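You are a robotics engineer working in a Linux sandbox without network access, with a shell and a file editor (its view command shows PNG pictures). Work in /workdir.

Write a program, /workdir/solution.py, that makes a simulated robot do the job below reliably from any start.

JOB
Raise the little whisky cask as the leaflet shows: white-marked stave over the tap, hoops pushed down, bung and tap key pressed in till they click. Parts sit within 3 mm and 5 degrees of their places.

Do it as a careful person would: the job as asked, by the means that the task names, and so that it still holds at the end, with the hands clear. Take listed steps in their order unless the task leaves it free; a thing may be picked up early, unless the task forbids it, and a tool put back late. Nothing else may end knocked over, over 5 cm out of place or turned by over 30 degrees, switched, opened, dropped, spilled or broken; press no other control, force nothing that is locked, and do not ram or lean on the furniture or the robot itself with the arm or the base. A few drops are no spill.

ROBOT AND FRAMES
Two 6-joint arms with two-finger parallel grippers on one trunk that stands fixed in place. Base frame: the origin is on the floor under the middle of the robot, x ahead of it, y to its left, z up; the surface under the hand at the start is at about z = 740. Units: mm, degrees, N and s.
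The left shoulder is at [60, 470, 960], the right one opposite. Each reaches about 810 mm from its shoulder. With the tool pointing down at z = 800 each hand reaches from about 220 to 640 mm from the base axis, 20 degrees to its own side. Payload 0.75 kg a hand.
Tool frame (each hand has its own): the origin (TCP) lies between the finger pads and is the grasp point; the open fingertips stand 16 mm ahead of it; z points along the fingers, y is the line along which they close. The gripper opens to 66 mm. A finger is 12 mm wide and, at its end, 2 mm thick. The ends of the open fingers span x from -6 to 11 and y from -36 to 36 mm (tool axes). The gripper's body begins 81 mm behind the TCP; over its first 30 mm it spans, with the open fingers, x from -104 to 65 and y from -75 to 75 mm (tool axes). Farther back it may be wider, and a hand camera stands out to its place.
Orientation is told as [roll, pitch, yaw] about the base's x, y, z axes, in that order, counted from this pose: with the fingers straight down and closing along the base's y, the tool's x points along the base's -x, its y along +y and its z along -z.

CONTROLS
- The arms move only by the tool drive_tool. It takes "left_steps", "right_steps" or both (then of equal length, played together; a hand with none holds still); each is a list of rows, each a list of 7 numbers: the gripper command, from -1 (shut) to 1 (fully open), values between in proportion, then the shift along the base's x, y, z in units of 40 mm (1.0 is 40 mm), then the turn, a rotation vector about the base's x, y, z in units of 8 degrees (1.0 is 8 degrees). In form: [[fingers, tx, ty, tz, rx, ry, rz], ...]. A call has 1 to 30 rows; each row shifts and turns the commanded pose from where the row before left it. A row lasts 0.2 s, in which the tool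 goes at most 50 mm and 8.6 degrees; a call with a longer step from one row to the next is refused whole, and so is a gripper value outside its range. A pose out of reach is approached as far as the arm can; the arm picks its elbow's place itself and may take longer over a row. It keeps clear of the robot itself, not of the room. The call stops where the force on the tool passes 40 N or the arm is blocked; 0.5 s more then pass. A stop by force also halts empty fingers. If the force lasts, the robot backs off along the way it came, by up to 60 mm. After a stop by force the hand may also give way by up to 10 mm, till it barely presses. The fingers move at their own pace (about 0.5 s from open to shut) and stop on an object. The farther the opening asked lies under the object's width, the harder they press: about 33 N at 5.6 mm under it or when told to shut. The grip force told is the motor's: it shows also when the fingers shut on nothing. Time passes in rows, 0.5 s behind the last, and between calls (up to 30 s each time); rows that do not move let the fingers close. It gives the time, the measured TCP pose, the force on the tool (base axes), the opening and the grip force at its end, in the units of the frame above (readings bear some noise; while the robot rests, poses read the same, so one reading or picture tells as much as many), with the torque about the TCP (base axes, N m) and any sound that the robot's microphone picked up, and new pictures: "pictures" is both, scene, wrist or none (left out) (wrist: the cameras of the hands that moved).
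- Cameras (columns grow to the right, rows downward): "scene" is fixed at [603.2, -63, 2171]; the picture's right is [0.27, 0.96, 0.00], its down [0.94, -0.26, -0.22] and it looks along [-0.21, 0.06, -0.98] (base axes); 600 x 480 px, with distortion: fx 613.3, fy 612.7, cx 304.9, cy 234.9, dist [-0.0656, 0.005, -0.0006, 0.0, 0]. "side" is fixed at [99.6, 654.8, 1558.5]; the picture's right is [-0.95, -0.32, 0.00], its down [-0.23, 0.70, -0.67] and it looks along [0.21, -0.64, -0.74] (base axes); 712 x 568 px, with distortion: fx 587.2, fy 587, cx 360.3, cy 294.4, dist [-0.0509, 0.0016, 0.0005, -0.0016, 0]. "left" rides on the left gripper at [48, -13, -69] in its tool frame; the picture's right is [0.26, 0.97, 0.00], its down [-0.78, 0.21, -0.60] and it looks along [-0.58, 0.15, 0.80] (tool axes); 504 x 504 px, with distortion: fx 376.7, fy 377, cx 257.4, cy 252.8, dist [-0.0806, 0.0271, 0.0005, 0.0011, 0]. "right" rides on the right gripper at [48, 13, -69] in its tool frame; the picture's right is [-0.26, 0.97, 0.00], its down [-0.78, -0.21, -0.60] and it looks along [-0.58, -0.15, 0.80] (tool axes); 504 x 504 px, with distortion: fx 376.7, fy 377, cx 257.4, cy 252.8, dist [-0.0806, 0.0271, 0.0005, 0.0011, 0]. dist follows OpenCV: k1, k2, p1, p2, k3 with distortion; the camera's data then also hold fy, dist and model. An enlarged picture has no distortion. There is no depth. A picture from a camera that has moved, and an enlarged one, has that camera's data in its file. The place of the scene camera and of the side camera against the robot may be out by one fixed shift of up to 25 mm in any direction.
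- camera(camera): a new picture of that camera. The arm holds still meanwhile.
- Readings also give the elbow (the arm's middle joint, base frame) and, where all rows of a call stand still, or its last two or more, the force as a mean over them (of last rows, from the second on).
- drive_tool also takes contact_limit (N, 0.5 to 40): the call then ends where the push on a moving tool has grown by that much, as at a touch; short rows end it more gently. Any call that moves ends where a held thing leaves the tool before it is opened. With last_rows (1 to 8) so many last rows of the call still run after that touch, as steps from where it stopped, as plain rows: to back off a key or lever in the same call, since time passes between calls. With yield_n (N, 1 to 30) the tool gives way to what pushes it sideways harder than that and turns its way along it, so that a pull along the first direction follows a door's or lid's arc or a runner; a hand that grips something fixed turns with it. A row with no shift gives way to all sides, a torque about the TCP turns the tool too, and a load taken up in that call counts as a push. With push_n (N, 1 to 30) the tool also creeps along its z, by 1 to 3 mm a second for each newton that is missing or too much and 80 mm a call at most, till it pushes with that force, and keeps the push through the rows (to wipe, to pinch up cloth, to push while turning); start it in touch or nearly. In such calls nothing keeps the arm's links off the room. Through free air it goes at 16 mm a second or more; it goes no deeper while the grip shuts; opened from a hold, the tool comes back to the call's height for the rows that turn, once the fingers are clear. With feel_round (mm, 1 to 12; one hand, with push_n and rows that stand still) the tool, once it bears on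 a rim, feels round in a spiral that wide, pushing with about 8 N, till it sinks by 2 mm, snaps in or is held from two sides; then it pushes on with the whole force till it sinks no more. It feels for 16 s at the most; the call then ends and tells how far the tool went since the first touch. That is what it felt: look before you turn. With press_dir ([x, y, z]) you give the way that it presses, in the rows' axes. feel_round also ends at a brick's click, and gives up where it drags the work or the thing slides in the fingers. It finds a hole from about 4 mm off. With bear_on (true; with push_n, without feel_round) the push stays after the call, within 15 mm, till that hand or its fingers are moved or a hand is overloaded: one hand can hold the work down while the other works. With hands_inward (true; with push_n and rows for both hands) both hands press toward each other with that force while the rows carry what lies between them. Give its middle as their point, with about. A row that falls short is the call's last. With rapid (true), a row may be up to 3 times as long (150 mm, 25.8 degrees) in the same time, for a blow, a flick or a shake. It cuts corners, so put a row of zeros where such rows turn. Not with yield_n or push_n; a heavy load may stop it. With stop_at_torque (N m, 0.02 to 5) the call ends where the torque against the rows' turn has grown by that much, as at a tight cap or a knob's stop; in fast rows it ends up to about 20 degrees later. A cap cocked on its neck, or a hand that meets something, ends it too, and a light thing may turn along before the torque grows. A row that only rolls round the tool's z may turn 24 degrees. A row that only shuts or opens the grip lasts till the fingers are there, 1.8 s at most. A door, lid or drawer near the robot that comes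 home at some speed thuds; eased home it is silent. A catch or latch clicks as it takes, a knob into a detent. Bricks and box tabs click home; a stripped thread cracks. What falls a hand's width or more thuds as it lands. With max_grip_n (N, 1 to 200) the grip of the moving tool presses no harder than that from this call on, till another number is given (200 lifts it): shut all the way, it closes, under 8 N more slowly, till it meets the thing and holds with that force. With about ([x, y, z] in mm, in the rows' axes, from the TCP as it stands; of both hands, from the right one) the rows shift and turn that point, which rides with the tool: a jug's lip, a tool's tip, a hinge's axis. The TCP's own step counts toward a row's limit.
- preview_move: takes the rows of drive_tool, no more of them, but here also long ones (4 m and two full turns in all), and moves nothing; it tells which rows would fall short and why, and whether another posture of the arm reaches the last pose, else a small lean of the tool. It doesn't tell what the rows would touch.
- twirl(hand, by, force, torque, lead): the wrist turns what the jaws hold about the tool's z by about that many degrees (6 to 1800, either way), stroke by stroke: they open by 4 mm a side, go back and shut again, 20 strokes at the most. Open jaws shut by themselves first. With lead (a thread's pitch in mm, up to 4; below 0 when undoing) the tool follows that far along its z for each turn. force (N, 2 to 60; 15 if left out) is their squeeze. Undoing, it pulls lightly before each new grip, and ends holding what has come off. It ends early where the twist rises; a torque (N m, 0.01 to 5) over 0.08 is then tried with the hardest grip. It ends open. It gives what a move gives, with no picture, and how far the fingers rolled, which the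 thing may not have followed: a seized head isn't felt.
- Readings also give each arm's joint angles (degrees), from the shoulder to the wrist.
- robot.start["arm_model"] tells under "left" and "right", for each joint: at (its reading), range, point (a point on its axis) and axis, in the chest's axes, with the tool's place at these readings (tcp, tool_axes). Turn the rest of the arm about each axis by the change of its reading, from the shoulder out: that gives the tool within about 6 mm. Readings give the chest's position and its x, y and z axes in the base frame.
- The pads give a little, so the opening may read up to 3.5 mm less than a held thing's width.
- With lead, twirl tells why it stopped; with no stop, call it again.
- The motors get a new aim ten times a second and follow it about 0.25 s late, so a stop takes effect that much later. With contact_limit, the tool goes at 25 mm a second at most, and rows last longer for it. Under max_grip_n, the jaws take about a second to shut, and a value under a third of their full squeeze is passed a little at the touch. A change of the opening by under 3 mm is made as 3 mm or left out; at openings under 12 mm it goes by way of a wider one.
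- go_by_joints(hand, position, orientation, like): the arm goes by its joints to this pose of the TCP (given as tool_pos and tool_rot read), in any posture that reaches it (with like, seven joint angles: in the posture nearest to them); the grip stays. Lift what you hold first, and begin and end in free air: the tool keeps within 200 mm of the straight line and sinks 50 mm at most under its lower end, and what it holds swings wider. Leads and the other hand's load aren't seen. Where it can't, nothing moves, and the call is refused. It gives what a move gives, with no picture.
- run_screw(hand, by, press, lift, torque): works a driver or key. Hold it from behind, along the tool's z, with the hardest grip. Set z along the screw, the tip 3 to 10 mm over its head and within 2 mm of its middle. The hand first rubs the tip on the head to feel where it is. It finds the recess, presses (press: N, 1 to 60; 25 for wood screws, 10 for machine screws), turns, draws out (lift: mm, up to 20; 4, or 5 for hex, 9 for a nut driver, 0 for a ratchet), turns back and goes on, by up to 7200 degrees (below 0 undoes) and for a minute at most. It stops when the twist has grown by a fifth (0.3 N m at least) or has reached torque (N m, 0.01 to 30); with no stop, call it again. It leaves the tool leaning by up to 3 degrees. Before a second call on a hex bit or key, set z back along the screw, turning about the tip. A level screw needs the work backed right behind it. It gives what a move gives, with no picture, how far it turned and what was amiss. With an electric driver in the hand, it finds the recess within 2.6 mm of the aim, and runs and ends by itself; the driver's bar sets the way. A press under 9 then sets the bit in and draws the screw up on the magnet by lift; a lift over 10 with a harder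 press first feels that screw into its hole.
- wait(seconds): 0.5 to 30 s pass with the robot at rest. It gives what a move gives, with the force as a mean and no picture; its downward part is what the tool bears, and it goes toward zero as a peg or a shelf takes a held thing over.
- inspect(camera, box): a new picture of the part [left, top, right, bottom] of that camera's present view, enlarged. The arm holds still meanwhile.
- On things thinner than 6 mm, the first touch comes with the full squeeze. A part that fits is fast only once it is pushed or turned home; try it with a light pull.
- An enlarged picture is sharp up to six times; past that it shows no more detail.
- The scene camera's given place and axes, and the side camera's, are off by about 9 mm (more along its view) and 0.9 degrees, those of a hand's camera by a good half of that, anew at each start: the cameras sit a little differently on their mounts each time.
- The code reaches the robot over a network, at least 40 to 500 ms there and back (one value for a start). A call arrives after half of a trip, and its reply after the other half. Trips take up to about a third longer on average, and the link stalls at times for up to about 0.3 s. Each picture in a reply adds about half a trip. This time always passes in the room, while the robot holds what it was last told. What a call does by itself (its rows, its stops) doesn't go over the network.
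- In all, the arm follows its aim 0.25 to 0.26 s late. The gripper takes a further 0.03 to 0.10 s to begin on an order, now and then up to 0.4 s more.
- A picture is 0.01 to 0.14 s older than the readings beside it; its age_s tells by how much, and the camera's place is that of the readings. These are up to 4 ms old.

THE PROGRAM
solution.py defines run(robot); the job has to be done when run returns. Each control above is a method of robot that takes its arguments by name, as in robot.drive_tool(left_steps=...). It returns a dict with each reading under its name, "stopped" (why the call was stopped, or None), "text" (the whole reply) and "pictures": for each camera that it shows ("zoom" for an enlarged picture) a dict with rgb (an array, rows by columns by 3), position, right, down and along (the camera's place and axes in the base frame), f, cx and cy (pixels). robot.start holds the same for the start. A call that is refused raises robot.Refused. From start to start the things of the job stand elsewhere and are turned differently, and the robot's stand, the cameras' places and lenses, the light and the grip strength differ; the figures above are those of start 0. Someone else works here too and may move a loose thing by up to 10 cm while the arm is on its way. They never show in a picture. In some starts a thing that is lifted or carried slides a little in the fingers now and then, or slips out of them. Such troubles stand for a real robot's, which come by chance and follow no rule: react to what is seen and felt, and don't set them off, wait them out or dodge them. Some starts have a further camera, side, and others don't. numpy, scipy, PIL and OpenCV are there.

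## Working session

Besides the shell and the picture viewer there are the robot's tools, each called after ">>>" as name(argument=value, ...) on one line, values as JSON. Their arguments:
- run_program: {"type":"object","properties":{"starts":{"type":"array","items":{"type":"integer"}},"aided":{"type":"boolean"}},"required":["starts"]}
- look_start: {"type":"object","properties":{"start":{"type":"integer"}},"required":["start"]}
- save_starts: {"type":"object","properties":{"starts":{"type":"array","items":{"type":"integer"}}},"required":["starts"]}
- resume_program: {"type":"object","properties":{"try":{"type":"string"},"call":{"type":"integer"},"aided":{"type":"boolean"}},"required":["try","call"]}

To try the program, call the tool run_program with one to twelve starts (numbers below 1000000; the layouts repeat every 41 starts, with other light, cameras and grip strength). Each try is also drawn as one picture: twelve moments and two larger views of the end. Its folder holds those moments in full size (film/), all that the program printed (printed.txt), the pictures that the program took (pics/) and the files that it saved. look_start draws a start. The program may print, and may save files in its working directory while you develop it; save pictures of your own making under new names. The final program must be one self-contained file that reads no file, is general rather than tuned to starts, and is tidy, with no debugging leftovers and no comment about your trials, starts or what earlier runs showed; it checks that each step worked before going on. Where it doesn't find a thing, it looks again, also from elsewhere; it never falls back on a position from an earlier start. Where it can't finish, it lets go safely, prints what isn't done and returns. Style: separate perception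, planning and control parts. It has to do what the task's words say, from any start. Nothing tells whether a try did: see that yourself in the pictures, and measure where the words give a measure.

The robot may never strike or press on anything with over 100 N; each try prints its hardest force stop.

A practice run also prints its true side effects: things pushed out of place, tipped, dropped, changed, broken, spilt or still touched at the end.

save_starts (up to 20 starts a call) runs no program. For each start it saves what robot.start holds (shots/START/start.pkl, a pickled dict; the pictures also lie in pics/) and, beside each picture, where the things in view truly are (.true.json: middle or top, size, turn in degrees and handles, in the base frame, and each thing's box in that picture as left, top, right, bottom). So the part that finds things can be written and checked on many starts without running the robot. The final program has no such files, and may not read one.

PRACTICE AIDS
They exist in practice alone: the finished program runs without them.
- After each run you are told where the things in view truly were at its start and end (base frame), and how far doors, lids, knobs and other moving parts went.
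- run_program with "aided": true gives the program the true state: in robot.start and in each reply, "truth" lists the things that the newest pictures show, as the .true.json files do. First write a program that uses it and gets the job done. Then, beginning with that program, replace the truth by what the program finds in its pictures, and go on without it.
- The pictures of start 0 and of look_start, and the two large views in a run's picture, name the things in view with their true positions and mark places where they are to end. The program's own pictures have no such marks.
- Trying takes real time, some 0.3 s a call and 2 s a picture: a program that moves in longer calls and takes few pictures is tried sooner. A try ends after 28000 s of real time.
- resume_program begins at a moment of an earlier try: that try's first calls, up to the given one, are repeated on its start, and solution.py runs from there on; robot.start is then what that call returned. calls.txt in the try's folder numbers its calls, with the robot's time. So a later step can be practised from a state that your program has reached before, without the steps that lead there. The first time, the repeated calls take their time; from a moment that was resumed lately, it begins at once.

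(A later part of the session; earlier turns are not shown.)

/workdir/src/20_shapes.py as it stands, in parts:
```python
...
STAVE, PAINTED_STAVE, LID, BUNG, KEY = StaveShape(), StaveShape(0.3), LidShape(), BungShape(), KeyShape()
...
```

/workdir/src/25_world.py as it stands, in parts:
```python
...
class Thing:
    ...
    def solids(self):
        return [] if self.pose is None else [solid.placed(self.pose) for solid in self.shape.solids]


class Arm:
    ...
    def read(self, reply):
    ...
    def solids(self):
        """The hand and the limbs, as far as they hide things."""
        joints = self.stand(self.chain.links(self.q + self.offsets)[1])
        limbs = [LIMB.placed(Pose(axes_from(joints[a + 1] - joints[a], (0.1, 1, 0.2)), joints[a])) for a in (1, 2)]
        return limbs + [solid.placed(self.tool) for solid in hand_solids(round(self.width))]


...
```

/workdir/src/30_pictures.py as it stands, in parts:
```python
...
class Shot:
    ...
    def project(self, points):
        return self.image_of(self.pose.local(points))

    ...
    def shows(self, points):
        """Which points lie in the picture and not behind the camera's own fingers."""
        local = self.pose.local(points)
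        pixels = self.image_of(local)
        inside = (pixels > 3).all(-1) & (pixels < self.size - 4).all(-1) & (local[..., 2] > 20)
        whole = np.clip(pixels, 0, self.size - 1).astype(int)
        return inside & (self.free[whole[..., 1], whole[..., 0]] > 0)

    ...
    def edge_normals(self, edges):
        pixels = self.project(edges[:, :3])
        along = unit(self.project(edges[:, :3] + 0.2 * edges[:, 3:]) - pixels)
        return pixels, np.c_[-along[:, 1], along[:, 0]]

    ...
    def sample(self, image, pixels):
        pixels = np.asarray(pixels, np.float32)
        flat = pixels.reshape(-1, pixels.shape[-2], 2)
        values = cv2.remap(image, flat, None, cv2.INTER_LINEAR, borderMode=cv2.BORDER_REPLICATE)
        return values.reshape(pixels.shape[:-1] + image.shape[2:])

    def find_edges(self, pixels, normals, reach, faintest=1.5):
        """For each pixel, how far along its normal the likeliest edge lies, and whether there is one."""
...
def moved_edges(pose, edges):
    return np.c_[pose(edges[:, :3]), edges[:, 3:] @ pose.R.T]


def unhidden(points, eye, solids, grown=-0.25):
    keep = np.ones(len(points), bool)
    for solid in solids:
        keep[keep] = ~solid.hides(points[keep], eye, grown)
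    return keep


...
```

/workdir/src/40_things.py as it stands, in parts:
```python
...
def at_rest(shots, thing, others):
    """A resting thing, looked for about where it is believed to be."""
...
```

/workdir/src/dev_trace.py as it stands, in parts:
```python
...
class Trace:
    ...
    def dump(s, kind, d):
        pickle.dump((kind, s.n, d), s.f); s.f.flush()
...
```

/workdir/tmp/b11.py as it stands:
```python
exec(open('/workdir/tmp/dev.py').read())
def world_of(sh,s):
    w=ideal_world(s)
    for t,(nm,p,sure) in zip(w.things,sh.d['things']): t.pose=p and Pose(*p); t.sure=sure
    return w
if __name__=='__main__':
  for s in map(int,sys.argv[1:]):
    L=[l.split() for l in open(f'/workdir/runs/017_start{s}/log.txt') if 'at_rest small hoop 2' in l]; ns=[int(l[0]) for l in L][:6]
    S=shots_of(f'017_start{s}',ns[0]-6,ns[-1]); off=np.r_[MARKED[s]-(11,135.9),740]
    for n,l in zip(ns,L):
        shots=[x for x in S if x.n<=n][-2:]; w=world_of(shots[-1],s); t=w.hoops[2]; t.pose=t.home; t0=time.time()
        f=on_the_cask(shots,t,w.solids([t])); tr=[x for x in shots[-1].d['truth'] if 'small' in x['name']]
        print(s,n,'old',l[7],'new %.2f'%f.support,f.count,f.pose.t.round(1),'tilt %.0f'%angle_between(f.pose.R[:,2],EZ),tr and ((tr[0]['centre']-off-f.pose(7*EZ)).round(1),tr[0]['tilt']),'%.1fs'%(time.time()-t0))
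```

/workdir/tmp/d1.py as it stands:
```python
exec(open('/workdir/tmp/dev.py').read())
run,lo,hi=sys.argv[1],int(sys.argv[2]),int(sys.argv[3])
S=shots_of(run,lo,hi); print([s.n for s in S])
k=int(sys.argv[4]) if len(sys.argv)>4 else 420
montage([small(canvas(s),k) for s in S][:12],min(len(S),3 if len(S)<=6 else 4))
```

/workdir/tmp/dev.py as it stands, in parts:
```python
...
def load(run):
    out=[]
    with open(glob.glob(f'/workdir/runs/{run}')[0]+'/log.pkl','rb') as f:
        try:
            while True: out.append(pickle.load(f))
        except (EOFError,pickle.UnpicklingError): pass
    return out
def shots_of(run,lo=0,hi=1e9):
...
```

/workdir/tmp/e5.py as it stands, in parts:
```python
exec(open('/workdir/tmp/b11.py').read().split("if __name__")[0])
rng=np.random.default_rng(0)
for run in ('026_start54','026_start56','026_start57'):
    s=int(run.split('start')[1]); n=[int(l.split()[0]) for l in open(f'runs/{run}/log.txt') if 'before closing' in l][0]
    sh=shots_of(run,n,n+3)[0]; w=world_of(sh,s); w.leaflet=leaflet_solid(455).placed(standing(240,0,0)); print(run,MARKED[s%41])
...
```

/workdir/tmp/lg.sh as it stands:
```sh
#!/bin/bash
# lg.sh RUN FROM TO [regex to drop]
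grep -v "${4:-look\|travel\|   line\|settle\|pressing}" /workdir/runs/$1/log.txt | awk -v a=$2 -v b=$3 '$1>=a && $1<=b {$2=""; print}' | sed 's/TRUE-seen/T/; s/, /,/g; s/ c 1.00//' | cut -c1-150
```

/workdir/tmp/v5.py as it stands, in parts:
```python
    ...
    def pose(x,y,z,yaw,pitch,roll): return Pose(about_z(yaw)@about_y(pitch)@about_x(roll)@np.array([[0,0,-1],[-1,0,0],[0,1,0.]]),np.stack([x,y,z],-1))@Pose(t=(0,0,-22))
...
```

>>> run_program(starts=[42,84,61,103,63,68,70,95])

```text
start 42: the program ran to its end; ended at 796 s after 412 calls; force stops 0; side effects: none; picture: runs/029_start42/film.png
truly, at the start (base frame, mm): marked tap stave middle [361.0, 181.0, 815.0], turned 0.0 degrees; oak stave middle [425.0, 366.0, 815.0], turned 0.0 degrees; oak stave middle [425.0, 329.0, 815.0], turned 0.0 degrees; oak stave middle [425.0, 292.0, 815.0], turned 0.0 degrees; oak stave middle [425.0, 255.0, 815.0], turned 0.0 degrees; oak stave middle [425.0, 218.0, 815.0], turned 0.0 degrees; oak stave middle [425.0, 181.0, 815.0], turned 0.0 degrees; oak stave middle [361.0, 366.0, 815.0], turned 0.0 degrees; oak stave middle [361.0, 329.0, 815.0], turned 0.0 degrees; oak stave middle [361.0, 292.0, 815.0], turned 0.0 degrees; oak stave middle [361.0, 255.0, 815.0], turned 0.0 degrees; oak stave middle [361.0, 218.0, 815.0], turned 0.0 degrees; large hoop middle [255.0, -120.0, 747.0], turned 90.0 degrees; medium hoop middle [488.0, -135.0, 747.0], turned -76.0 degrees; small hoop middle [249.0, 362.0, 747.0], turned 82.0 degrees; cask lid middle [232.0, 185.0, 757.0], turned 89.0 degrees
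truly, at the end (base frame, mm): marked tap stave middle [295.0, 44.0, 872.0], turned -90.0 degrees; oak stave middle [301.0, 72.0, 872.0], turned -120.0 degrees; oak stave middle [322.0, 93.0, 872.0], turned -150.0 degrees; oak stave middle [406.0, 45.0, 872.0], turned 90.0 degrees; oak stave middle [398.0, 72.0, 872.0], turned 120.0 degrees; oak stave middle [379.0, 93.0, 872.0], turned 150.0 degrees; oak stave middle [349.0, 101.0, 872.0], turned -180.0 degrees; oak stave middle [399.0, 18.0, 872.0], turned 60.0 degrees; oak stave middle [323.0, -4.0, 872.0], turned -29.0 degrees; oak stave middle [400.0, -76.0, 744.0], turned -31.0 degrees; oak stave middle [350.0, -11.0, 872.0], turned 1.0 degrees; oak stave middle [303.0, 17.0, 872.0], turned -60.0 degrees; large hoop middle [255.0, -120.0, 747.0], turned 90.0 degrees; medium hoop middle [488.0, -135.0, 747.0], turned -76.0 degrees; small hoop middle [249.0, 362.0, 747.0], turned 82.0 degrees; cask lid middle [232.0, 185.0, 757.0], turned 89.0 degrees
Stopped, as the stave is out of reach. Not done: closing the ring, fitting the large hoop, fitting the medium hoop, fitting the small hoop, pressing in the lid, pressing in the bung, pressing in the tap key.
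calls 412 sim 795.7 real 723

start 84: the program ran to its end; ended at 999 s after 566 calls; force stops 0; side effects: none; picture: runs/029_start84/film.png
truly, at the start (base frame, mm): marked tap stave middle [411.0, 130.0, 815.0], turned 0.0 degrees; oak stave middle [475.0, 315.0, 815.0], turned 0.0 degrees; oak stave middle [475.0, 278.0, 815.0], turned 0.0 degrees; oak stave middle [475.0, 241.0, 815.0], turned 0.0 degrees; oak stave middle [475.0, 204.0, 815.0], turned 0.0 degrees; oak stave middle [475.0, 167.0, 815.0], turned 0.0 degrees; oak stave middle [475.0, 130.0, 815.0], turned 0.0 degrees; oak stave middle [411.0, 315.0, 815.0], turned 0.0 degrees; oak stave middle [411.0, 278.0, 815.0], turned 0.0 degrees; oak stave middle [411.0, 241.0, 815.0], turned 0.0 degrees; oak stave middle [411.0, 204.0, 815.0], turned 0.0 degrees; oak stave middle [411.0, 167.0, 815.0], turned 0.0 degrees; large hoop middle [359.0, -194.0, 747.0], turned 78.0 degrees; medium hoop middle [532.0, -196.0, 747.0], turned 21.0 degrees; small hoop middle [293.0, 317.0, 747.0], turned 0.0 degrees; cask lid middle [299.0, 151.0, 757.0], turned 95.0 degrees
truly, at the end (base frame, mm): marked tap stave middle [344.0, -6.0, 872.0], turned -90.0 degrees; oak stave middle [352.0, -33.0, 872.0], turned -60.0 degrees; oak stave middle [372.0, 43.0, 872.0], turned -150.0 degrees; oak stave middle [449.0, 23.0, 872.0], turned 121.0 degrees; oak stave middle [428.0, 43.0, 872.0], turned 150.0 degrees; oak stave middle [400.0, 51.0, 872.0], turned -179.0 degrees; oak stave middle [352.0, 23.0, 872.0], turned -120.0 degrees; oak stave middle [427.0, -54.0, 872.0], turned 30.0 degrees; oak stave middle [449.0, -32.0, 872.0], turned 59.0 degrees; oak stave middle [253.0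, -59.0, 744.0], turned 5.0 degrees; oak stave middle [372.0, -53.0, 872.0], turned -30.0 degrees; oak stave middle [456.0, -5.0, 872.0], turned 90.0 degrees; large hoop middle [359.0, -194.0, 747.0], turned 78.0 degrees; medium hoop middle [532.0, -196.0, 747.0], turned 21.0 degrees; small hoop middle [293.0, 317.0, 747.0], turned 0.0 degrees; cask lid middle [299.0, 151.0, 757.0], turned 95.0 degrees
Trying again: a pose is out of reach
Stopped, as the stave is out of reach. Not done: closing the ring, fitting the large hoop, fitting the medium hoop, fitting the small hoop, pressing in the lid, pressing in the bung, pressing in the tap key.
calls 566 sim 999.0 real 944

start 61: the program ran to its end; ended at 1066 s after 448 calls; force stops 0; side effects: none; picture: runs/029_start61/film.png
truly, at the start (base frame, mm): marked tap stave middle [361.0, 181.0, 815.0], turned 0.0 degrees; oak stave middle [425.0, 366.0, 815.0], turned 0.0 degrees; oak stave middle [425.0, 329.0, 815.0], turned 0.0 degrees; oak stave middle [425.0, 292.0, 815.0], turned 0.0 degrees; oak stave middle [425.0, 255.0, 815.0], turned 0.0 degrees; oak stave middle [425.0, 218.0, 815.0], turned 0.0 degrees; oak stave middle [425.0, 181.0, 815.0], turned 0.0 degrees; oak stave middle [361.0, 366.0, 815.0], turned 0.0 degrees; oak stave middle [361.0, 329.0, 815.0], turned 0.0 degrees; oak stave middle [361.0, 292.0, 815.0], turned 0.0 degrees; oak stave middle [361.0, 255.0, 815.0], turned 0.0 degrees; oak stave middle [361.0, 218.0, 815.0], turned 0.0 degrees; large hoop middle [295.0, -158.0, 747.0], turned 74.0 degrees; medium hoop middle [485.0, -136.0, 747.0], turned 10.0 degrees; small hoop middle [236.0, 360.0, 747.0], turned 84.0 degrees; cask lid middle [240.0, 193.0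, 757.0], turned 82.0 degrees
truly, at the end (base frame, mm): marked tap stave middle [295.0, 46.0, 872.0], turned -90.0 degrees; oak stave middle [322.0, 93.0, 872.0], turned -150.0 degrees; oak stave middle [302.0, 73.0, 872.0], turned -120.0 degrees; oak stave middle [405.0, 46.0, 872.0], turned 90.0 degrees; oak stave middle [398.0, 73.0, 872.0], turned 120.0 degrees; oak stave middle [378.0, 93.0, 872.0], turned 150.0 degrees; oak stave middle [351.0, 101.0, 872.0], turned -180.0 degrees; oak stave middle [398.0, 18.0, 872.0], turned 60.0 degrees; oak stave middle [225.0, -29.0, 744.0], turned -166.0 degrees; oak stave middle [379.0, -3.0, 872.0], turned 29.0 degrees; oak stave middle [350.0, -10.0, 872.0], turned 0.0 degrees; oak stave middle [302.0, 18.0, 872.0], turned -61.0 degrees; large hoop middle [295.0, -158.0, 747.0], turned 74.0 degrees; medium hoop middle [485.0, -136.0, 747.0], turned 10.0 degrees; small hoop middle [236.0, 360.0, 747.0], turned 84.0 degrees; cask lid middle [240.0, 193.0, 757.0], turned 82.0 degrees
Stopped, as the stave is out of reach. Not done: closing the ring, fitting the large hoop, fitting the medium hoop, fitting the small hoop, pressing in the lid, pressing in the bung, pressing in the tap key.
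calls 448 sim 1065.6 real 896

start 103: the program ran to its end; ended at 1985 s after 999 calls; force stops 0; side effects: none; picture: runs/029_start103/film.png
truly, at the start (base frame, mm): marked tap stave middle [461.0, 80.0, 815.0], turned 0.0 degrees; oak stave middle [525.0, 265.0, 815.0], turned 0.0 degrees; oak stave middle [525.0, 228.0, 815.0], turned 0.0 degrees; oak stave middle [525.0, 191.0, 815.0], turned 0.0 degrees; oak stave middle [525.0, 154.0, 815.0], turned 0.0 degrees; oak stave middle [525.0, 117.0, 815.0], turned 0.0 degrees; oak stave middle [525.0, 80.0, 815.0], turned 0.0 degrees; oak stave middle [461.0, 265.0, 815.0], turned 0.0 degrees; oak stave middle [461.0, 228.0, 815.0], turned 0.0 degrees; oak stave middle [461.0, 191.0, 815.0], turned 0.0 degrees; oak stave middle [461.0, 154.0, 815.0], turned 0.0 degrees; oak stave middle [461.0, 117.0, 815.0], turned 0.0 degrees; large hoop middle [373.0, -225.0, 747.0], turned -90.0 degrees; medium hoop middle [578.0, -239.0, 747.0], turned 101.0 degrees; small hoop middle [325.0, 241.0, 747.0], turned 87.0 degrees; cask lid middle [360.0, 99.0, 757.0], turned 91.0 degrees
truly, at the end (base frame, mm): marked tap stave middle [395.0, -55.0, 872.0], turned -90.0 degrees; oak stave middle [450.0, 0.0, 872.0], turned 180.0 degrees; oak stave middle [450.0, -111.0, 872.0], turned 0.0 degrees; oak stave middle [423.0, -7.0, 872.0], turned -150.0 degrees; oak stave middle [402.0, -28.0, 872.0], turned -120.0 degrees; oak stave middle [490.0, -260.0, 744.0], turned -178.0 degrees; oak stave middle [402.0, -83.0, 872.0], turned -60.0 degrees; oak stave middle [478.0, -7.0, 872.0], turned 150.0 degrees; oak stave middle [498.0, -28.0, 872.0], turned 120.0 degrees; oak stave middle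 [498.0, -83.0, 872.0], turned 60.0 degrees; oak stave middle [478.0, -103.0, 872.0], turned 30.0 degrees; oak stave middle [506.0, -56.0, 872.0], turned 90.0 degrees; large hoop middle [451.0, -55.0, 843.0], turned -145.0 degrees; medium hoop middle [450.0, -55.0, 883.0], turned 142.0 degrees; small hoop middle [450.0, -55.0, 921.0], turned -171.0 degrees; cask lid middle [451.0, -55.0, 951.0], turned 31.0 degrees
calls 999 sim 1984.7 real 1927

start 63: the program ran to its end; ended at 2719 s after 1175 calls; force stops 0; side effects: none; picture: runs/029_start63/film.png
truly, at the start (base frame, mm): marked tap stave middle [411.0, 130.0, 815.0], turned 0.0 degrees; oak stave middle [475.0, 315.0, 815.0], turned 0.0 degrees; oak stave middle [475.0, 278.0, 815.0], turned 0.0 degrees; oak stave middle [475.0, 241.0, 815.0], turned 0.0 degrees; oak stave middle [475.0, 204.0, 815.0], turned 0.0 degrees; oak stave middle [475.0, 167.0, 815.0], turned 0.0 degrees; oak stave middle [475.0, 130.0, 815.0], turned 0.0 degrees; oak stave middle [411.0, 315.0, 815.0], turned 0.0 degrees; oak stave middle [411.0, 278.0, 815.0], turned 0.0 degrees; oak stave middle [411.0, 241.0, 815.0], turned 0.0 degrees; oak stave middle [411.0, 204.0, 815.0], turned 0.0 degrees; oak stave middle [411.0, 167.0, 815.0], turned 0.0 degrees; large hoop middle [323.0, -176.0, 747.0], turned 91.0 degrees; medium hoop middle [535.0, -185.0, 747.0], turned 109.0 degrees; small hoop middle [287.0, 291.0, 747.0], turned 93.0 degrees; cask lid middle [311.0, 145.0, 757.0], turned 91.0 degrees
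truly, at the end (base frame, mm): marked tap stave middle [345.0, -5.0, 872.0], turned -90.0 degrees; oak stave middle [352.0, -33.0, 872.0], turned -60.0 degrees; oak stave middle [373.0, 43.0, 872.0], turned -150.0 degrees; oak stave middle [448.0, 23.0, 872.0], turned 120.0 degrees; oak stave middle [428.0, 43.0, 872.0], turned 150.0 degrees; oak stave middle [400.0, 50.0, 872.0], turned 180.0 degrees; oak stave middle [352.0, 22.0, 872.0], turned -120.0 degrees; oak stave middle [448.0, -33.0, 872.0], turned 60.0 degrees; oak stave middle [428.0, -53.0, 872.0], turned 30.0 degrees; oak stave middle [400.0, -61.0, 872.0], turned 0.0 degrees; oak stave middle [433.0, 99.0, 764.0], turned -149.0 degrees; oak stave middle [455.0, -5.0, 872.0], turned 90.0 degrees; large hoop middle [400.0, -5.0, 843.0], turned 23.0 degrees; medium hoop middle [400.0, -5.0, 883.0], turned 144.0 degrees; small hoop middle [400.0, -5.0, 921.0], turned -110.0 degrees; cask lid middle [400.0, -5.0, 951.0], turned 142.0 degrees
Trying again: stopped in row 19 (left hand): the held thing left the tool; the commanded pose is now the measured one
Trying again: the lid is no longer where it was
calls 1175 sim 2718.8 real 2503

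start 68: the program ran to its end; ended at 745 s after 394 calls; force stops 0; side effects: none; picture: runs/029_start68/film.png
truly, at the start (base frame, mm): marked tap stave middle [411.0, 230.0, 815.0], turned 0.0 degrees; oak stave middle [475.0, 415.0, 815.0], turned 0.0 degrees; oak stave middle [475.0, 378.0, 815.0], turned 0.0 degrees; oak stave middle [475.0, 341.0, 815.0], turned 0.0 degrees; oak stave middle [475.0, 304.0, 815.0], turned 0.0 degrees; oak stave middle [475.0, 267.0, 815.0], turned 0.0 degrees; oak stave middle [475.0, 230.0, 815.0], turned 0.0 degrees; oak stave middle [411.0, 415.0, 815.0], turned 0.0 degrees; oak stave middle [411.0, 378.0, 815.0], turned 0.0 degrees; oak stave middle [411.0, 341.0, 815.0], turned 0.0 degrees; oak stave middle [411.0, 304.0, 815.0], turned 0.0 degrees; oak stave middle [411.0, 267.0, 815.0], turned 0.0 degrees; large hoop middle [327.0, -75.0, 747.0], turned 87.0 degrees; medium hoop middle [551.0, -166.0, 747.0], turned -69.0 degrees; small hoop middle [302.0, 405.0, 747.0], turned 97.0 degrees; cask lid middle [292.0, 233.0, 757.0], turned 90.0 degrees
truly, at the end (base frame, mm): marked tap stave middle [344.0, 96.0, 872.0], turned -90.0 degrees; oak stave middle [373.0, 143.0, 872.0], turned -150.0 degrees; oak stave middle [400.0, 150.0, 872.0], turned -180.0 degrees; oak stave middle [449.0, 67.0, 872.0], turned 60.0 degrees; oak stave middle [456.0, 94.0, 872.0], turned 90.0 degrees; oak stave middle [448.0, 123.0, 872.0], turned 120.0 degrees; oak stave middle [427.0, 143.0, 872.0], turned 150.0 degrees; oak stave middle [352.0, 123.0, 872.0], turned -120.0 degrees; oak stave middle [428.0, 47.0, 872.0], turned 30.0 degrees; oak stave middle [351.0, 69.0, 872.0], turned -60.0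 degrees; oak stave middle [372.0, 47.0, 872.0], turned -30.0 degrees; oak stave middle [466.0, -47.0, 744.0], turned -3.0 degrees; large hoop middle [327.0, -75.0, 747.0], turned 87.0 degrees; medium hoop middle [551.0, -166.0, 747.0], turned -69.0 degrees; small hoop middle [302.0, 405.0, 747.0], turned 97.0 degrees; cask lid middle [292.0, 233.0, 757.0], turned 90.0 degrees
Stopped, as the stave is out of reach. Not done: closing the ring, fitting the large hoop, fitting the medium hoop, fitting the small hoop, pressing in the lid, pressing in the bung, pressing in the tap key.
calls 394 sim 744.5 real 660

start 70: the program ran to its end; ended at 671 s after 331 calls; force stops 0; side effects: none; picture: runs/029_start70/film.png
truly, at the start (base frame, mm): marked tap stave middle [411.0, 280.0, 815.0], turned 0.0 degrees; oak stave middle [475.0, 465.0, 815.0], turned 0.0 degrees; oak stave middle [475.0, 428.0, 815.0], turned 0.0 degrees; oak stave middle [475.0, 391.0, 815.0], turned 0.0 degrees; oak stave middle [475.0, 354.0, 815.0], turned 0.0 degrees; oak stave middle [475.0, 317.0, 815.0], turned 0.0 degrees; oak stave middle [475.0, 280.0, 815.0], turned 0.0 degrees; oak stave middle [411.0, 465.0, 815.0], turned 0.0 degrees; oak stave middle [411.0, 428.0, 815.0], turned 0.0 degrees; oak stave middle [411.0, 391.0, 815.0], turned 0.0 degrees; oak stave middle [411.0, 354.0, 815.0], turned 0.0 degrees; oak stave middle [411.0, 317.0, 815.0], turned 0.0 degrees; large hoop middle [300.0, -36.0, 747.0], turned 109.0 degrees; medium hoop middle [476.0, -29.0, 747.0], turned 78.0 degrees; small hoop middle [291.0, 446.0, 747.0], turned 110.0 degrees; cask lid middle [292.0, 283.0, 757.0], turned 90.0 degrees
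truly, at the end (base frame, mm): marked tap stave middle [345.0, 144.0, 872.0], turned -90.0 degrees; oak stave middle [455.0, 145.0, 872.0], turned 90.0 degrees; oak stave middle [352.0, 173.0, 872.0], turned -120.0 degrees; oak stave middle [400.0, 201.0, 872.0], turned -179.0 degrees; oak stave middle [448.0, 117.0, 872.0], turned 59.0 degrees; oak stave middle [428.0, 97.0, 872.0], turned 30.0 degrees; oak stave middle [427.0, 194.0, 872.0], turned 151.0 degrees; oak stave middle [447.0, 174.0, 872.0], turned 120.0 degrees; oak stave middle [372.0, 193.0, 872.0], turned -150.0 degrees; oak stave middle [401.0, 90.0, 872.0], turned 0.0 degrees; oak stave middle [373.0, 97.0, 872.0], turned -30.0 degrees; oak stave middle [352.0, 116.0, 872.0], turned -60.0 degrees; large hoop middle [300.0, -36.0, 747.0], turned 109.0 degrees; medium hoop middle [476.0, -29.0, 747.0], turned 78.0 degrees; small hoop middle [291.0, 446.0, 747.0], turned 110.0 degrees; cask lid middle [292.0, 283.0, 757.0], turned 90.0 degrees
Traceback (most recent call last):
  File "solution.py", line 2714, in run
    dev_work(JOB)
    ~~~~~~~~^^^^^
  File "<string>", line 18, in dev_work
  File "<string>", line 4, in topple
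IndexError: list index out of range

calls 331 sim 670.8 real 601

start 95: the program ran to its end; ended at 1017 s after 498 calls; force stops 0; side effects: none; picture: runs/029_start95/film.png
truly, at the start (base frame, mm): marked tap stave middle [511.0, 230.0, 815.0], turned 0.0 degrees; oak stave middle [575.0, 415.0, 815.0], turned 0.0 degrees; oak stave middle [575.0, 378.0, 815.0], turned 0.0 degrees; oak stave middle [575.0, 341.0, 815.0], turned 0.0 degrees; oak stave middle [575.0, 304.0, 815.0], turned 0.0 degrees; oak stave middle [575.0, 267.0, 815.0], turned 0.0 degrees; oak stave middle [575.0, 230.0, 815.0], turned 0.0 degrees; oak stave middle [511.0, 415.0, 815.0], turned 0.0 degrees; oak stave middle [511.0, 378.0, 815.0], turned 0.0 degrees; oak stave middle [511.0, 341.0, 815.0], turned 0.0 degrees; oak stave middle [511.0, 304.0, 815.0], turned 0.0 degrees; oak stave middle [511.0, 267.0, 815.0], turned 0.0 degrees; large hoop middle [383.0, -77.0, 747.0], turned 88.0 degrees; medium hoop middle [628.0, -108.0, 747.0], turned 154.0 degrees; small hoop middle [393.0, 391.0, 747.0], turned 84.0 degrees; cask lid middle [385.0, 239.0, 757.0], turned 85.0 degrees
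truly, at the end (base frame, mm): marked tap stave middle [445.0, 94.0, 872.0], turned -90.0 degrees; oak stave middle [452.0, 123.0, 872.0], turned -120.0 degrees; oak stave middle [501.0, 151.0, 872.0], turned 180.0 degrees; oak stave middle [500.0, 39.0, 872.0], turned 0.0 degrees; oak stave middle [556.0, 96.0, 872.0], turned 91.0 degrees; oak stave middle [473.0, 46.0, 872.0], turned -30.0 degrees; oak stave middle [453.0, 66.0, 872.0], turned -60.0 degrees; oak stave middle [473.0, 144.0, 872.0], turned -150.0 degrees; oak stave middle [548.0, 123.0, 872.0], turned 120.0 degrees; oak stave middle [537.0, -93.0, 744.0], turned -9.0 degrees; oak stave middle [549.0, 68.0, 872.0], turned 61.0 degrees; oak stave middle [528.0, 143.0, 872.0], turned 150.0 degrees; large hoop middle [383.0, -77.0, 747.0], turned 88.0 degrees; medium hoop middle [628.0, -108.0, 747.0], turned 154.0 degrees; small hoop middle [393.0, 391.0, 747.0], turned 84.0 degrees; cask lid middle [385.0, 239.0, 757.0], turned 85.0 degrees
Stopped, as the stave is out of reach. Not done: closing the ring, fitting the large hoop, fitting the medium hoop, fitting the small hoop, pressing in the lid, pressing in the bung, pressing in the tap key.
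calls 498 sim 1016.7 real 883
```

```bash
cd /workdir
for s in 103 63 84; do echo == $s; n=$(grep "CHECKPOINT toppled" runs/029_start$s/log.txt | awk '{print $1}'); st=$(grep TOPPLED runs/029_start$s/log.txt | awk '{print $4}'); echo $n $st; tmp/lg.sh 029_start$s $n $((n+330)) | grep -v "hoop\|lid" | awk -v s="$st" '!/at_rest stave/ || index($0,s" ")' | sed '/before fitting/,$d' | cut -c1-110 | head -34; done; grep "CHECKPOINT toppled" runs/029_start*/log.txt | cut -c6-40
```

```text
== 103
582 stave3>2
582  CHECKPOINT toppled
586  at_rest stave3>2 2 sup 0.66 n 35 home[-0.4,-0.0,0.0,0.0,-0.0,-0.2]
594  shut 1.0
599  in_fingers 2 sup 0.83 n 183 [-0.1,-2.8,0.5,-0.1,0.3,1.4]
602  lowered True [0.3,-0.1,-1.5,0.1,-0.0,0.1]
609  PUSH_DOWN edge right az -60 slant 15 r 60.3 z 127.3 depth 15.9
610  shut 0.0
614  PRESS [-3.5,6.1,-26.0] at [32.6,-51.4,132.2] r 60.9 20.7
619  pressed to [31.3,-55.5,112.7] r 63.7 click False
625  PUSH_DOWN edge left az 120 slant 15 r 60.2 z 128.4 depth 20.1
626  shut 0.0
629  PRESS [3.5,-6.1,-26.0] at [-28.4,54.0,130.3] r 61.0 22.0
637  pressed to [-29.8,56.3,108.9] r 63.7 click False
643  PUSH_DOWN edge right az -60 slant 15 r 61.3 z 115.8 depth 6.3
644  shut 0.0
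648  PRESS [-3.5,6.1,-26.0] at [31.3,-53.8,118.3] r 62.3 8.7
651  pressed to [29.3,-55.8,109.9] r 63.0 click False
666  shut 0.7
671  in_fingers 2 sup 0.83 n 185 [0.2,-2.0,-0.9,-0.1,-1.1,1.0]
675  lowered True [-1.4,-0.8,-5.0,-0.2,0.4,0.1]
682  PUSH_DOWN edge right az -30 slant 15 r 56.1 z 175.8 depth 14.1
683  shut 0.0
686  PRESS [-6.1,3.5,-26.0] at [48.6,-30.2,179.8] r 57.2 18.1
690  pressed to [47.2,-34.8,162.3] r 58.6 click False
697  PUSH_DOWN edge left az 120 slant 15 r 55.7 z 180.4 depth 28.3
698  shut 0.0
701  PRESS [3.5,-6.1,-26.0] at [-27.5,47.4,185.0] r 54.7 32.8
710  pressed to [-29.1,51.5,153.3] r 59.1 click False
716  PUSH_DOWN edge right az -60 slant 15 r 56.8 z 167.7 depth 19.5
717  shut 0.0
723  PRESS [-3.5,6.1,-26.0] at [31.0,-48.8,171.7] r 57.8 23.5
727  pressed to [30.5,-52.9,149.1] r 61.1 click False
733  PUSH_DOWN edge left az 90 slant 15 r 57.8 z 155.9 depth 6.2
734  shut 0.0
== 63
387 stave4>2
387  CHECKPOINT toppled
391  at_rest stave4>2 2 sup 0.23 n 60 BAD home[3.2,-0.2,-0.0,0.4,0.0,-1.2]
395  at_rest stave4>2 2 sup 0.52 n 60 home[-4.4,-0.1,0.0,-0.1,-0.0,0.1]
399  at_rest stave4>2 2 sup 0.58 n 60 home[0.4,-0.1,0.1,-0.1,0.0,-0.4]
399  SEARCH ['stave4>2']
403  FOUND stave4>2 [-150.8,-99.5,4.5] yaw 170 tilt 90
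408  at_rest stave4>2 2 sup 0.59 n 102 c 0.77 BAD [-156.7,-98.2,4.6] yaw 165 tilt 90
412  at_rest stave4>2 2 sup 0.57 n 150 c 0.83 BAD [-155.9,-98.4,4.5] yaw 166 tilt 90
412  SEARCH ['stave4>2']
416  FOUND stave4>2 [-124.1,37.8,4.5] yaw -12 tilt 90
417  TAKE left stave4>2 grip 375 slant 0 [-124.1,37.8,4.5] yaw -12 tilt 90
420  at_rest stave4>2 1 sup 0.82 n 62 c 0.92 [-123.9,38.1,4.5] yaw -12 tilt 90
426  shut 27.9
432  in_fingers 2 sup 0.76 n 103 [-0.7,0.9,-0.1,-0.4,0.1,0.0]
435  lowered True [1.8,-1.3,1.9,-0.3,-0.4,0.1]
439  at_rest stave4>2 1 sup 0.76 n 54 c 0.94 [197.2,79.0,6.4] yaw -150 tilt 90
441  TAKE left stave4>2 grip 379 slant 40 [197.2,79.0,6.4] yaw -150 tilt 90
443  at_rest stave4>2 1 sup 0.87 n 47 c 0.93 [196.6,79.9,6.2] yaw -150 tilt 90
449  shut 27.3
455  in_fingers 2 sup 0.60 n 106 [-0.7,-2.3,-2.6,-1.0,0.2,0.3]
458  lowered False [1.5,-13.9,15.4,-2.0,-1.0,-0.3]
462  in_fingers 2 sup 0.56 n 104 [-1.8,13.2,1.3,8.3,1.1,0.9]
465  lowered False [0.6,-14.8,14.9,-1.9,-0.4,-0.2]
469  in_fingers 2 sup 0.54 n 98 [-0.5,12.6,1.2,8.2,0.1,0.3]
473  lowered False [2.3,-13.8,14.9,-2.0,-0.5,-0.1]
477  in_fingers 2 sup 0.38 n 103 BAD [1.4,18.6,-1.7,11.5,-0.9,-0.1]
479  in_fingers 3 sup 0.44 n 156 BAD [-0.3,11.4,1.3,7.2,0.2,0.5]
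486  STOPPED stopped in row 19 (left hand): the held thing left the tool; the commanded pose is now the measur
486  TEXT stopped in row 19 (left hand): the held thing left the tool; the commanded pose is now the measured 
486  MISHAP stopped in row 19 (left hand): the held thing left the tool; the commanded pose is now the measure
494  at_rest stave4>2 2 sup 0.15 n 134 c -0.00 BAD [201.0,79.8,6.4] yaw -141 tilt 90
500  at_rest stave4>2 2 sup 0.07 n 114 c 0.00 BAD [193.7,75.1,6.4] yaw -153 tilt 90
505  at_rest stave4>2 2 sup 0.19 n 88 BAD [75.1,172.9,5.0] yaw 0 tilt 1
510  at_rest stave4>2 2 sup 0.06 n 102 BAD [74.0,172.6,5.0] yaw -0 tilt 2
== 84
501 stave6>3
501  CHECKPOINT toppled
505  at_rest stave6>3 2 sup 0.26 n 34 BAD home[-0.4,-0.0,-0.1,0.1,-0.0,-0.1]
509  at_rest stave6>3 2 sup 0.43 n 58 BAD home[-3.7,-0.5,-0.2,2.5,-0.0,0.4]
513  at_rest stave6>3 2 sup 0.51 n 35 BAD home[3.0,0.1,0.0,-0.2,0.0,0.3]
513  SEARCH ['stave6>3']
531  FOUND stave6>3 [-153.6,15.7,4.5] yaw 5 tilt 90
535  at_rest stave6>3 2 sup 0.90 n 136 c 0.98 [-153.3,15.7,4.6] yaw 5 tilt 90
539  at_rest stave6>3 2 sup 0.92 n 136 c 0.96 [-153.3,15.8,4.6] yaw 5 tilt 90
539  MISHAP the stave is out of reach
543  at_rest stave6>3 2 sup 1.00 n 29 c 0.97 [-153.2,15.5,4.6] yaw 5 tilt 90
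548  at_rest stave6>3 2 sup 0.87 n 118 c 0.92 [-153.5,15.7,4.6] yaw 5 tilt 90
552  at_rest stave6>3 2 sup 0.87 n 119 c 0.82 [-153.6,15.8,4.7] yaw 5 tilt 90
552  MISHAP the stave is out of reach
556  at_rest stave6>3 2 sup 0.93 n 71 c 0.85 [-153.1,15.7,4.7] yaw 5 tilt 90
560  at_rest stave6>3 2 sup 0.96 n 147 c 0.99 [-153.7,15.8,4.6] yaw 5 tilt 90
564  at_rest stave6>3 2 sup 0.94 n 147 c 0.98 [-153.7,15.7,4.6] yaw 5 tilt 90
564  MISHAP the stave is out of reach
029_start103/log.txt: 582 1186.1 CH
029_start42/log.txt: 360  677.2 CHE
029_start61/log.txt: 373  843.9 CHE
029_start63/log.txt: 387  849.2 CHE
029_start68/log.txt: 344  636.1 CHE
029_start84/log.txt: 501  858.5 CHE
029_start95/log.txt: 433  865.8 CHE
```

```bash
cd /workdir && tmp/lg.sh 029_start63 449 459 XXX | cut -c1-110; timeout 200 python3 tmp/d1.py 029_start63 439 469 400; cat > tmp/e8.py <<'E'
exec(open('/workdir/tmp/b11.py').read().split("if __name__")[0])
top=np.array([(x,y,140.) for x in (-9,-4.5,0,4.5,9) for y in (-1.5,2)])
rims=STAVE.fixed_edges[(STAVE.fixed_edges[:,2]>139.9)&(np.abs(STAVE.fixed_edges[:,3])>.8)]
out=[]
for run in sorted(glob.glob('runs/02[689]_start*')):
    run=run[5:]; L=open(f'runs/{run}/log.txt').read().split('\n'); s=int(run.split('start')[1])
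    n=[int(l.split()[0]) for l in L if 'CHECKPOINT toppled' in l or 'before closing' in l]
    if not n: continue
    gone=[int(l.split()[3][5:].split('>')[0]) for l in L if 'TOPPLED' in l]+[5,8]*(s==54)
    S=shots_of(run,n[-1],n[-1]+6)[:2]
    if len(S)<2: continue
    w=world_of(S[0],s)
    for k,t in enumerate(w.staves):
        f=at_rest(S,t,w.solids([t])); row=[]
        for sh in S:
            p=f.pose(top); ok=sh.shows(p)&unhidden(p,sh.pose.t,sh.blockers); c=sh.sample(sh.rgb.astype('f4'),sh.project(p))[ok]
            e=moved_edges(f.pose,rims); e=e[sh.shows(e[:,:3])]; px,nr=sh.edge_normals(e); off,fd=sh.find_edges(px,nr,3,1.0) if len(e) else (np.zeros(0),np.zeros(0,bool))
            row.append((c,fd&(np.abs(off)<1.5)))
        out.append((run,k,k in gone,f.support,f.good,row))
pickle.dump(out,open('tmp/tops.pkl','wb'))
E
timeout 500 python3 tmp/e8.py; cat > tmp/e9.py <<'E'
import pickle,numpy as np
np.set_printoptions(precision=2,suppress=True,linewidth=200)
O=pickle.load(open('tmp/tops.pkl','rb')); R=[]
for run,k,g,sup,good,row in O:
    if k==0: continue
    e=np.concatenate([r[1] for r in row]); rel=[]
    for i in (0,1):
        ref=np.median(np.vstack([o[5][i][0] for o in O if o[0]==run]),0); rel.append(row[i][0]/ref)
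    rel=np.vstack(rel); br=np.log(rel[:,0]); hue=np.log(rel[:,2]/rel[:,0]); h2=np.log(rel[:,1]/rel[:,0])
    R.append([g,sup,good,e.mean(),len(e),np.median(br),np.median(hue),np.median(h2),((br>-.7)&(abs(h2)<.1)).mean(),len(br)])
R=np.array(R,float); print(R[R[:,0]>0]); print(np.nanpercentile(R[R[:,0]==0],[0,1,5,50,95,100],axis=0))
E
python3 tmp/e9.py 2>&1 | grep -v Warn
```

```text
449  shut 27.3
450  line left err [0.2,-0.4,-0.9] F [3.4,-2.3,-3.4] w 27.3
451  travel left err [-0.2,0.4,0.8] q [-18,28,98,-62,56,-68]
452  look left True miss 0.4 doubt 0.3
454  travel right err [-0.3,1.1,0.2] q [81,42,69,-66,55,77]
455  look right True miss 0.2 doubt 0.3
455  in_fingers 2 sup 0.60 n 106 [-0.7,-2.3,-2.6,-1.0,0.2,0.3]
456  line left err [-0.1,0.4,-1.7] F [0.2,0.8,-2.6] w 27.3
456  settle err [-0.1,0.4,-1.7,0.0,-0.0,-0.1]
457  line left err [-0.3,-9.8,16.2] F [-2.4,-0.9,16.5] w 27.3
458  line left err [-0.2,-10.4,16.8] F [-0.5,-2.4,16.4] w 27.3
458  lowered False [1.5,-13.9,15.4,-2.0,-1.0,-0.3]
459  line left err [-1.3,1.5,-2.0] F [0.4,-0.7,-2.7] w 27.3
[439, 443, 452, 455, 460, 462, 467, 469]
  rel=np.vstack(rel); br=np.log(rel[:,0]); hue=np.log(rel[:,2]/rel[:,0]); h2=np.log(rel[:,1]/rel[:,0])
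[[ 1.    0.26  0.    0.37 30.   -0.69 -0.34 -0.11  0.   20.  ]
 [ 1.    0.38  0.    0.63 30.   -0.61  0.38  0.24  0.35 20.  ]
 [ 1.    0.43  0.    0.4  30.   -0.74 -0.03  0.01  0.3  20.  ]
 [ 1.    0.31  0.    0.33 30.   -1.07  0.27  0.26  0.   20.  ]
 [ 1.    0.29  0.    0.5  30.   -1.22 -0.32 -0.08  0.05 20.  ]
 [ 1.    0.25  0.    0.37 30.   -0.66  0.72  0.37  0.   20.  ]
 [ 1.    0.23  0.    0.57 30.   -1.12  0.44  0.32  0.   20.  ]
 [ 1.    0.25  0.    0.33 30.   -0.49  0.65  0.25  0.15 20.  ]
 [ 1.    0.31  0.    0.6  30.   -0.97  0.65  0.48  0.   20.  ]]
[[ 0.    0.62  1.    0.77 28.   -1.27 -1.81 -0.34  0.   20.  ]
 [ 0.    0.66  1.    0.85 30.   -1.09 -1.21 -0.24  0.17 20.  ]
 [ 0.    0.8   1.    0.93 30.   -0.51 -0.38 -0.09  0.5  20.  ]
 [ 0.    0.94  1.    1.   30.   -0.01 -0.02 -0.    1.   20.  ]
 [ 0.    1.    1.    1.   30.    0.16  0.07  0.02  1.   20.  ]
 [ 0.    1.    1.    1.   30.    0.27  0.12  0.05  1.   20.  ]]
```

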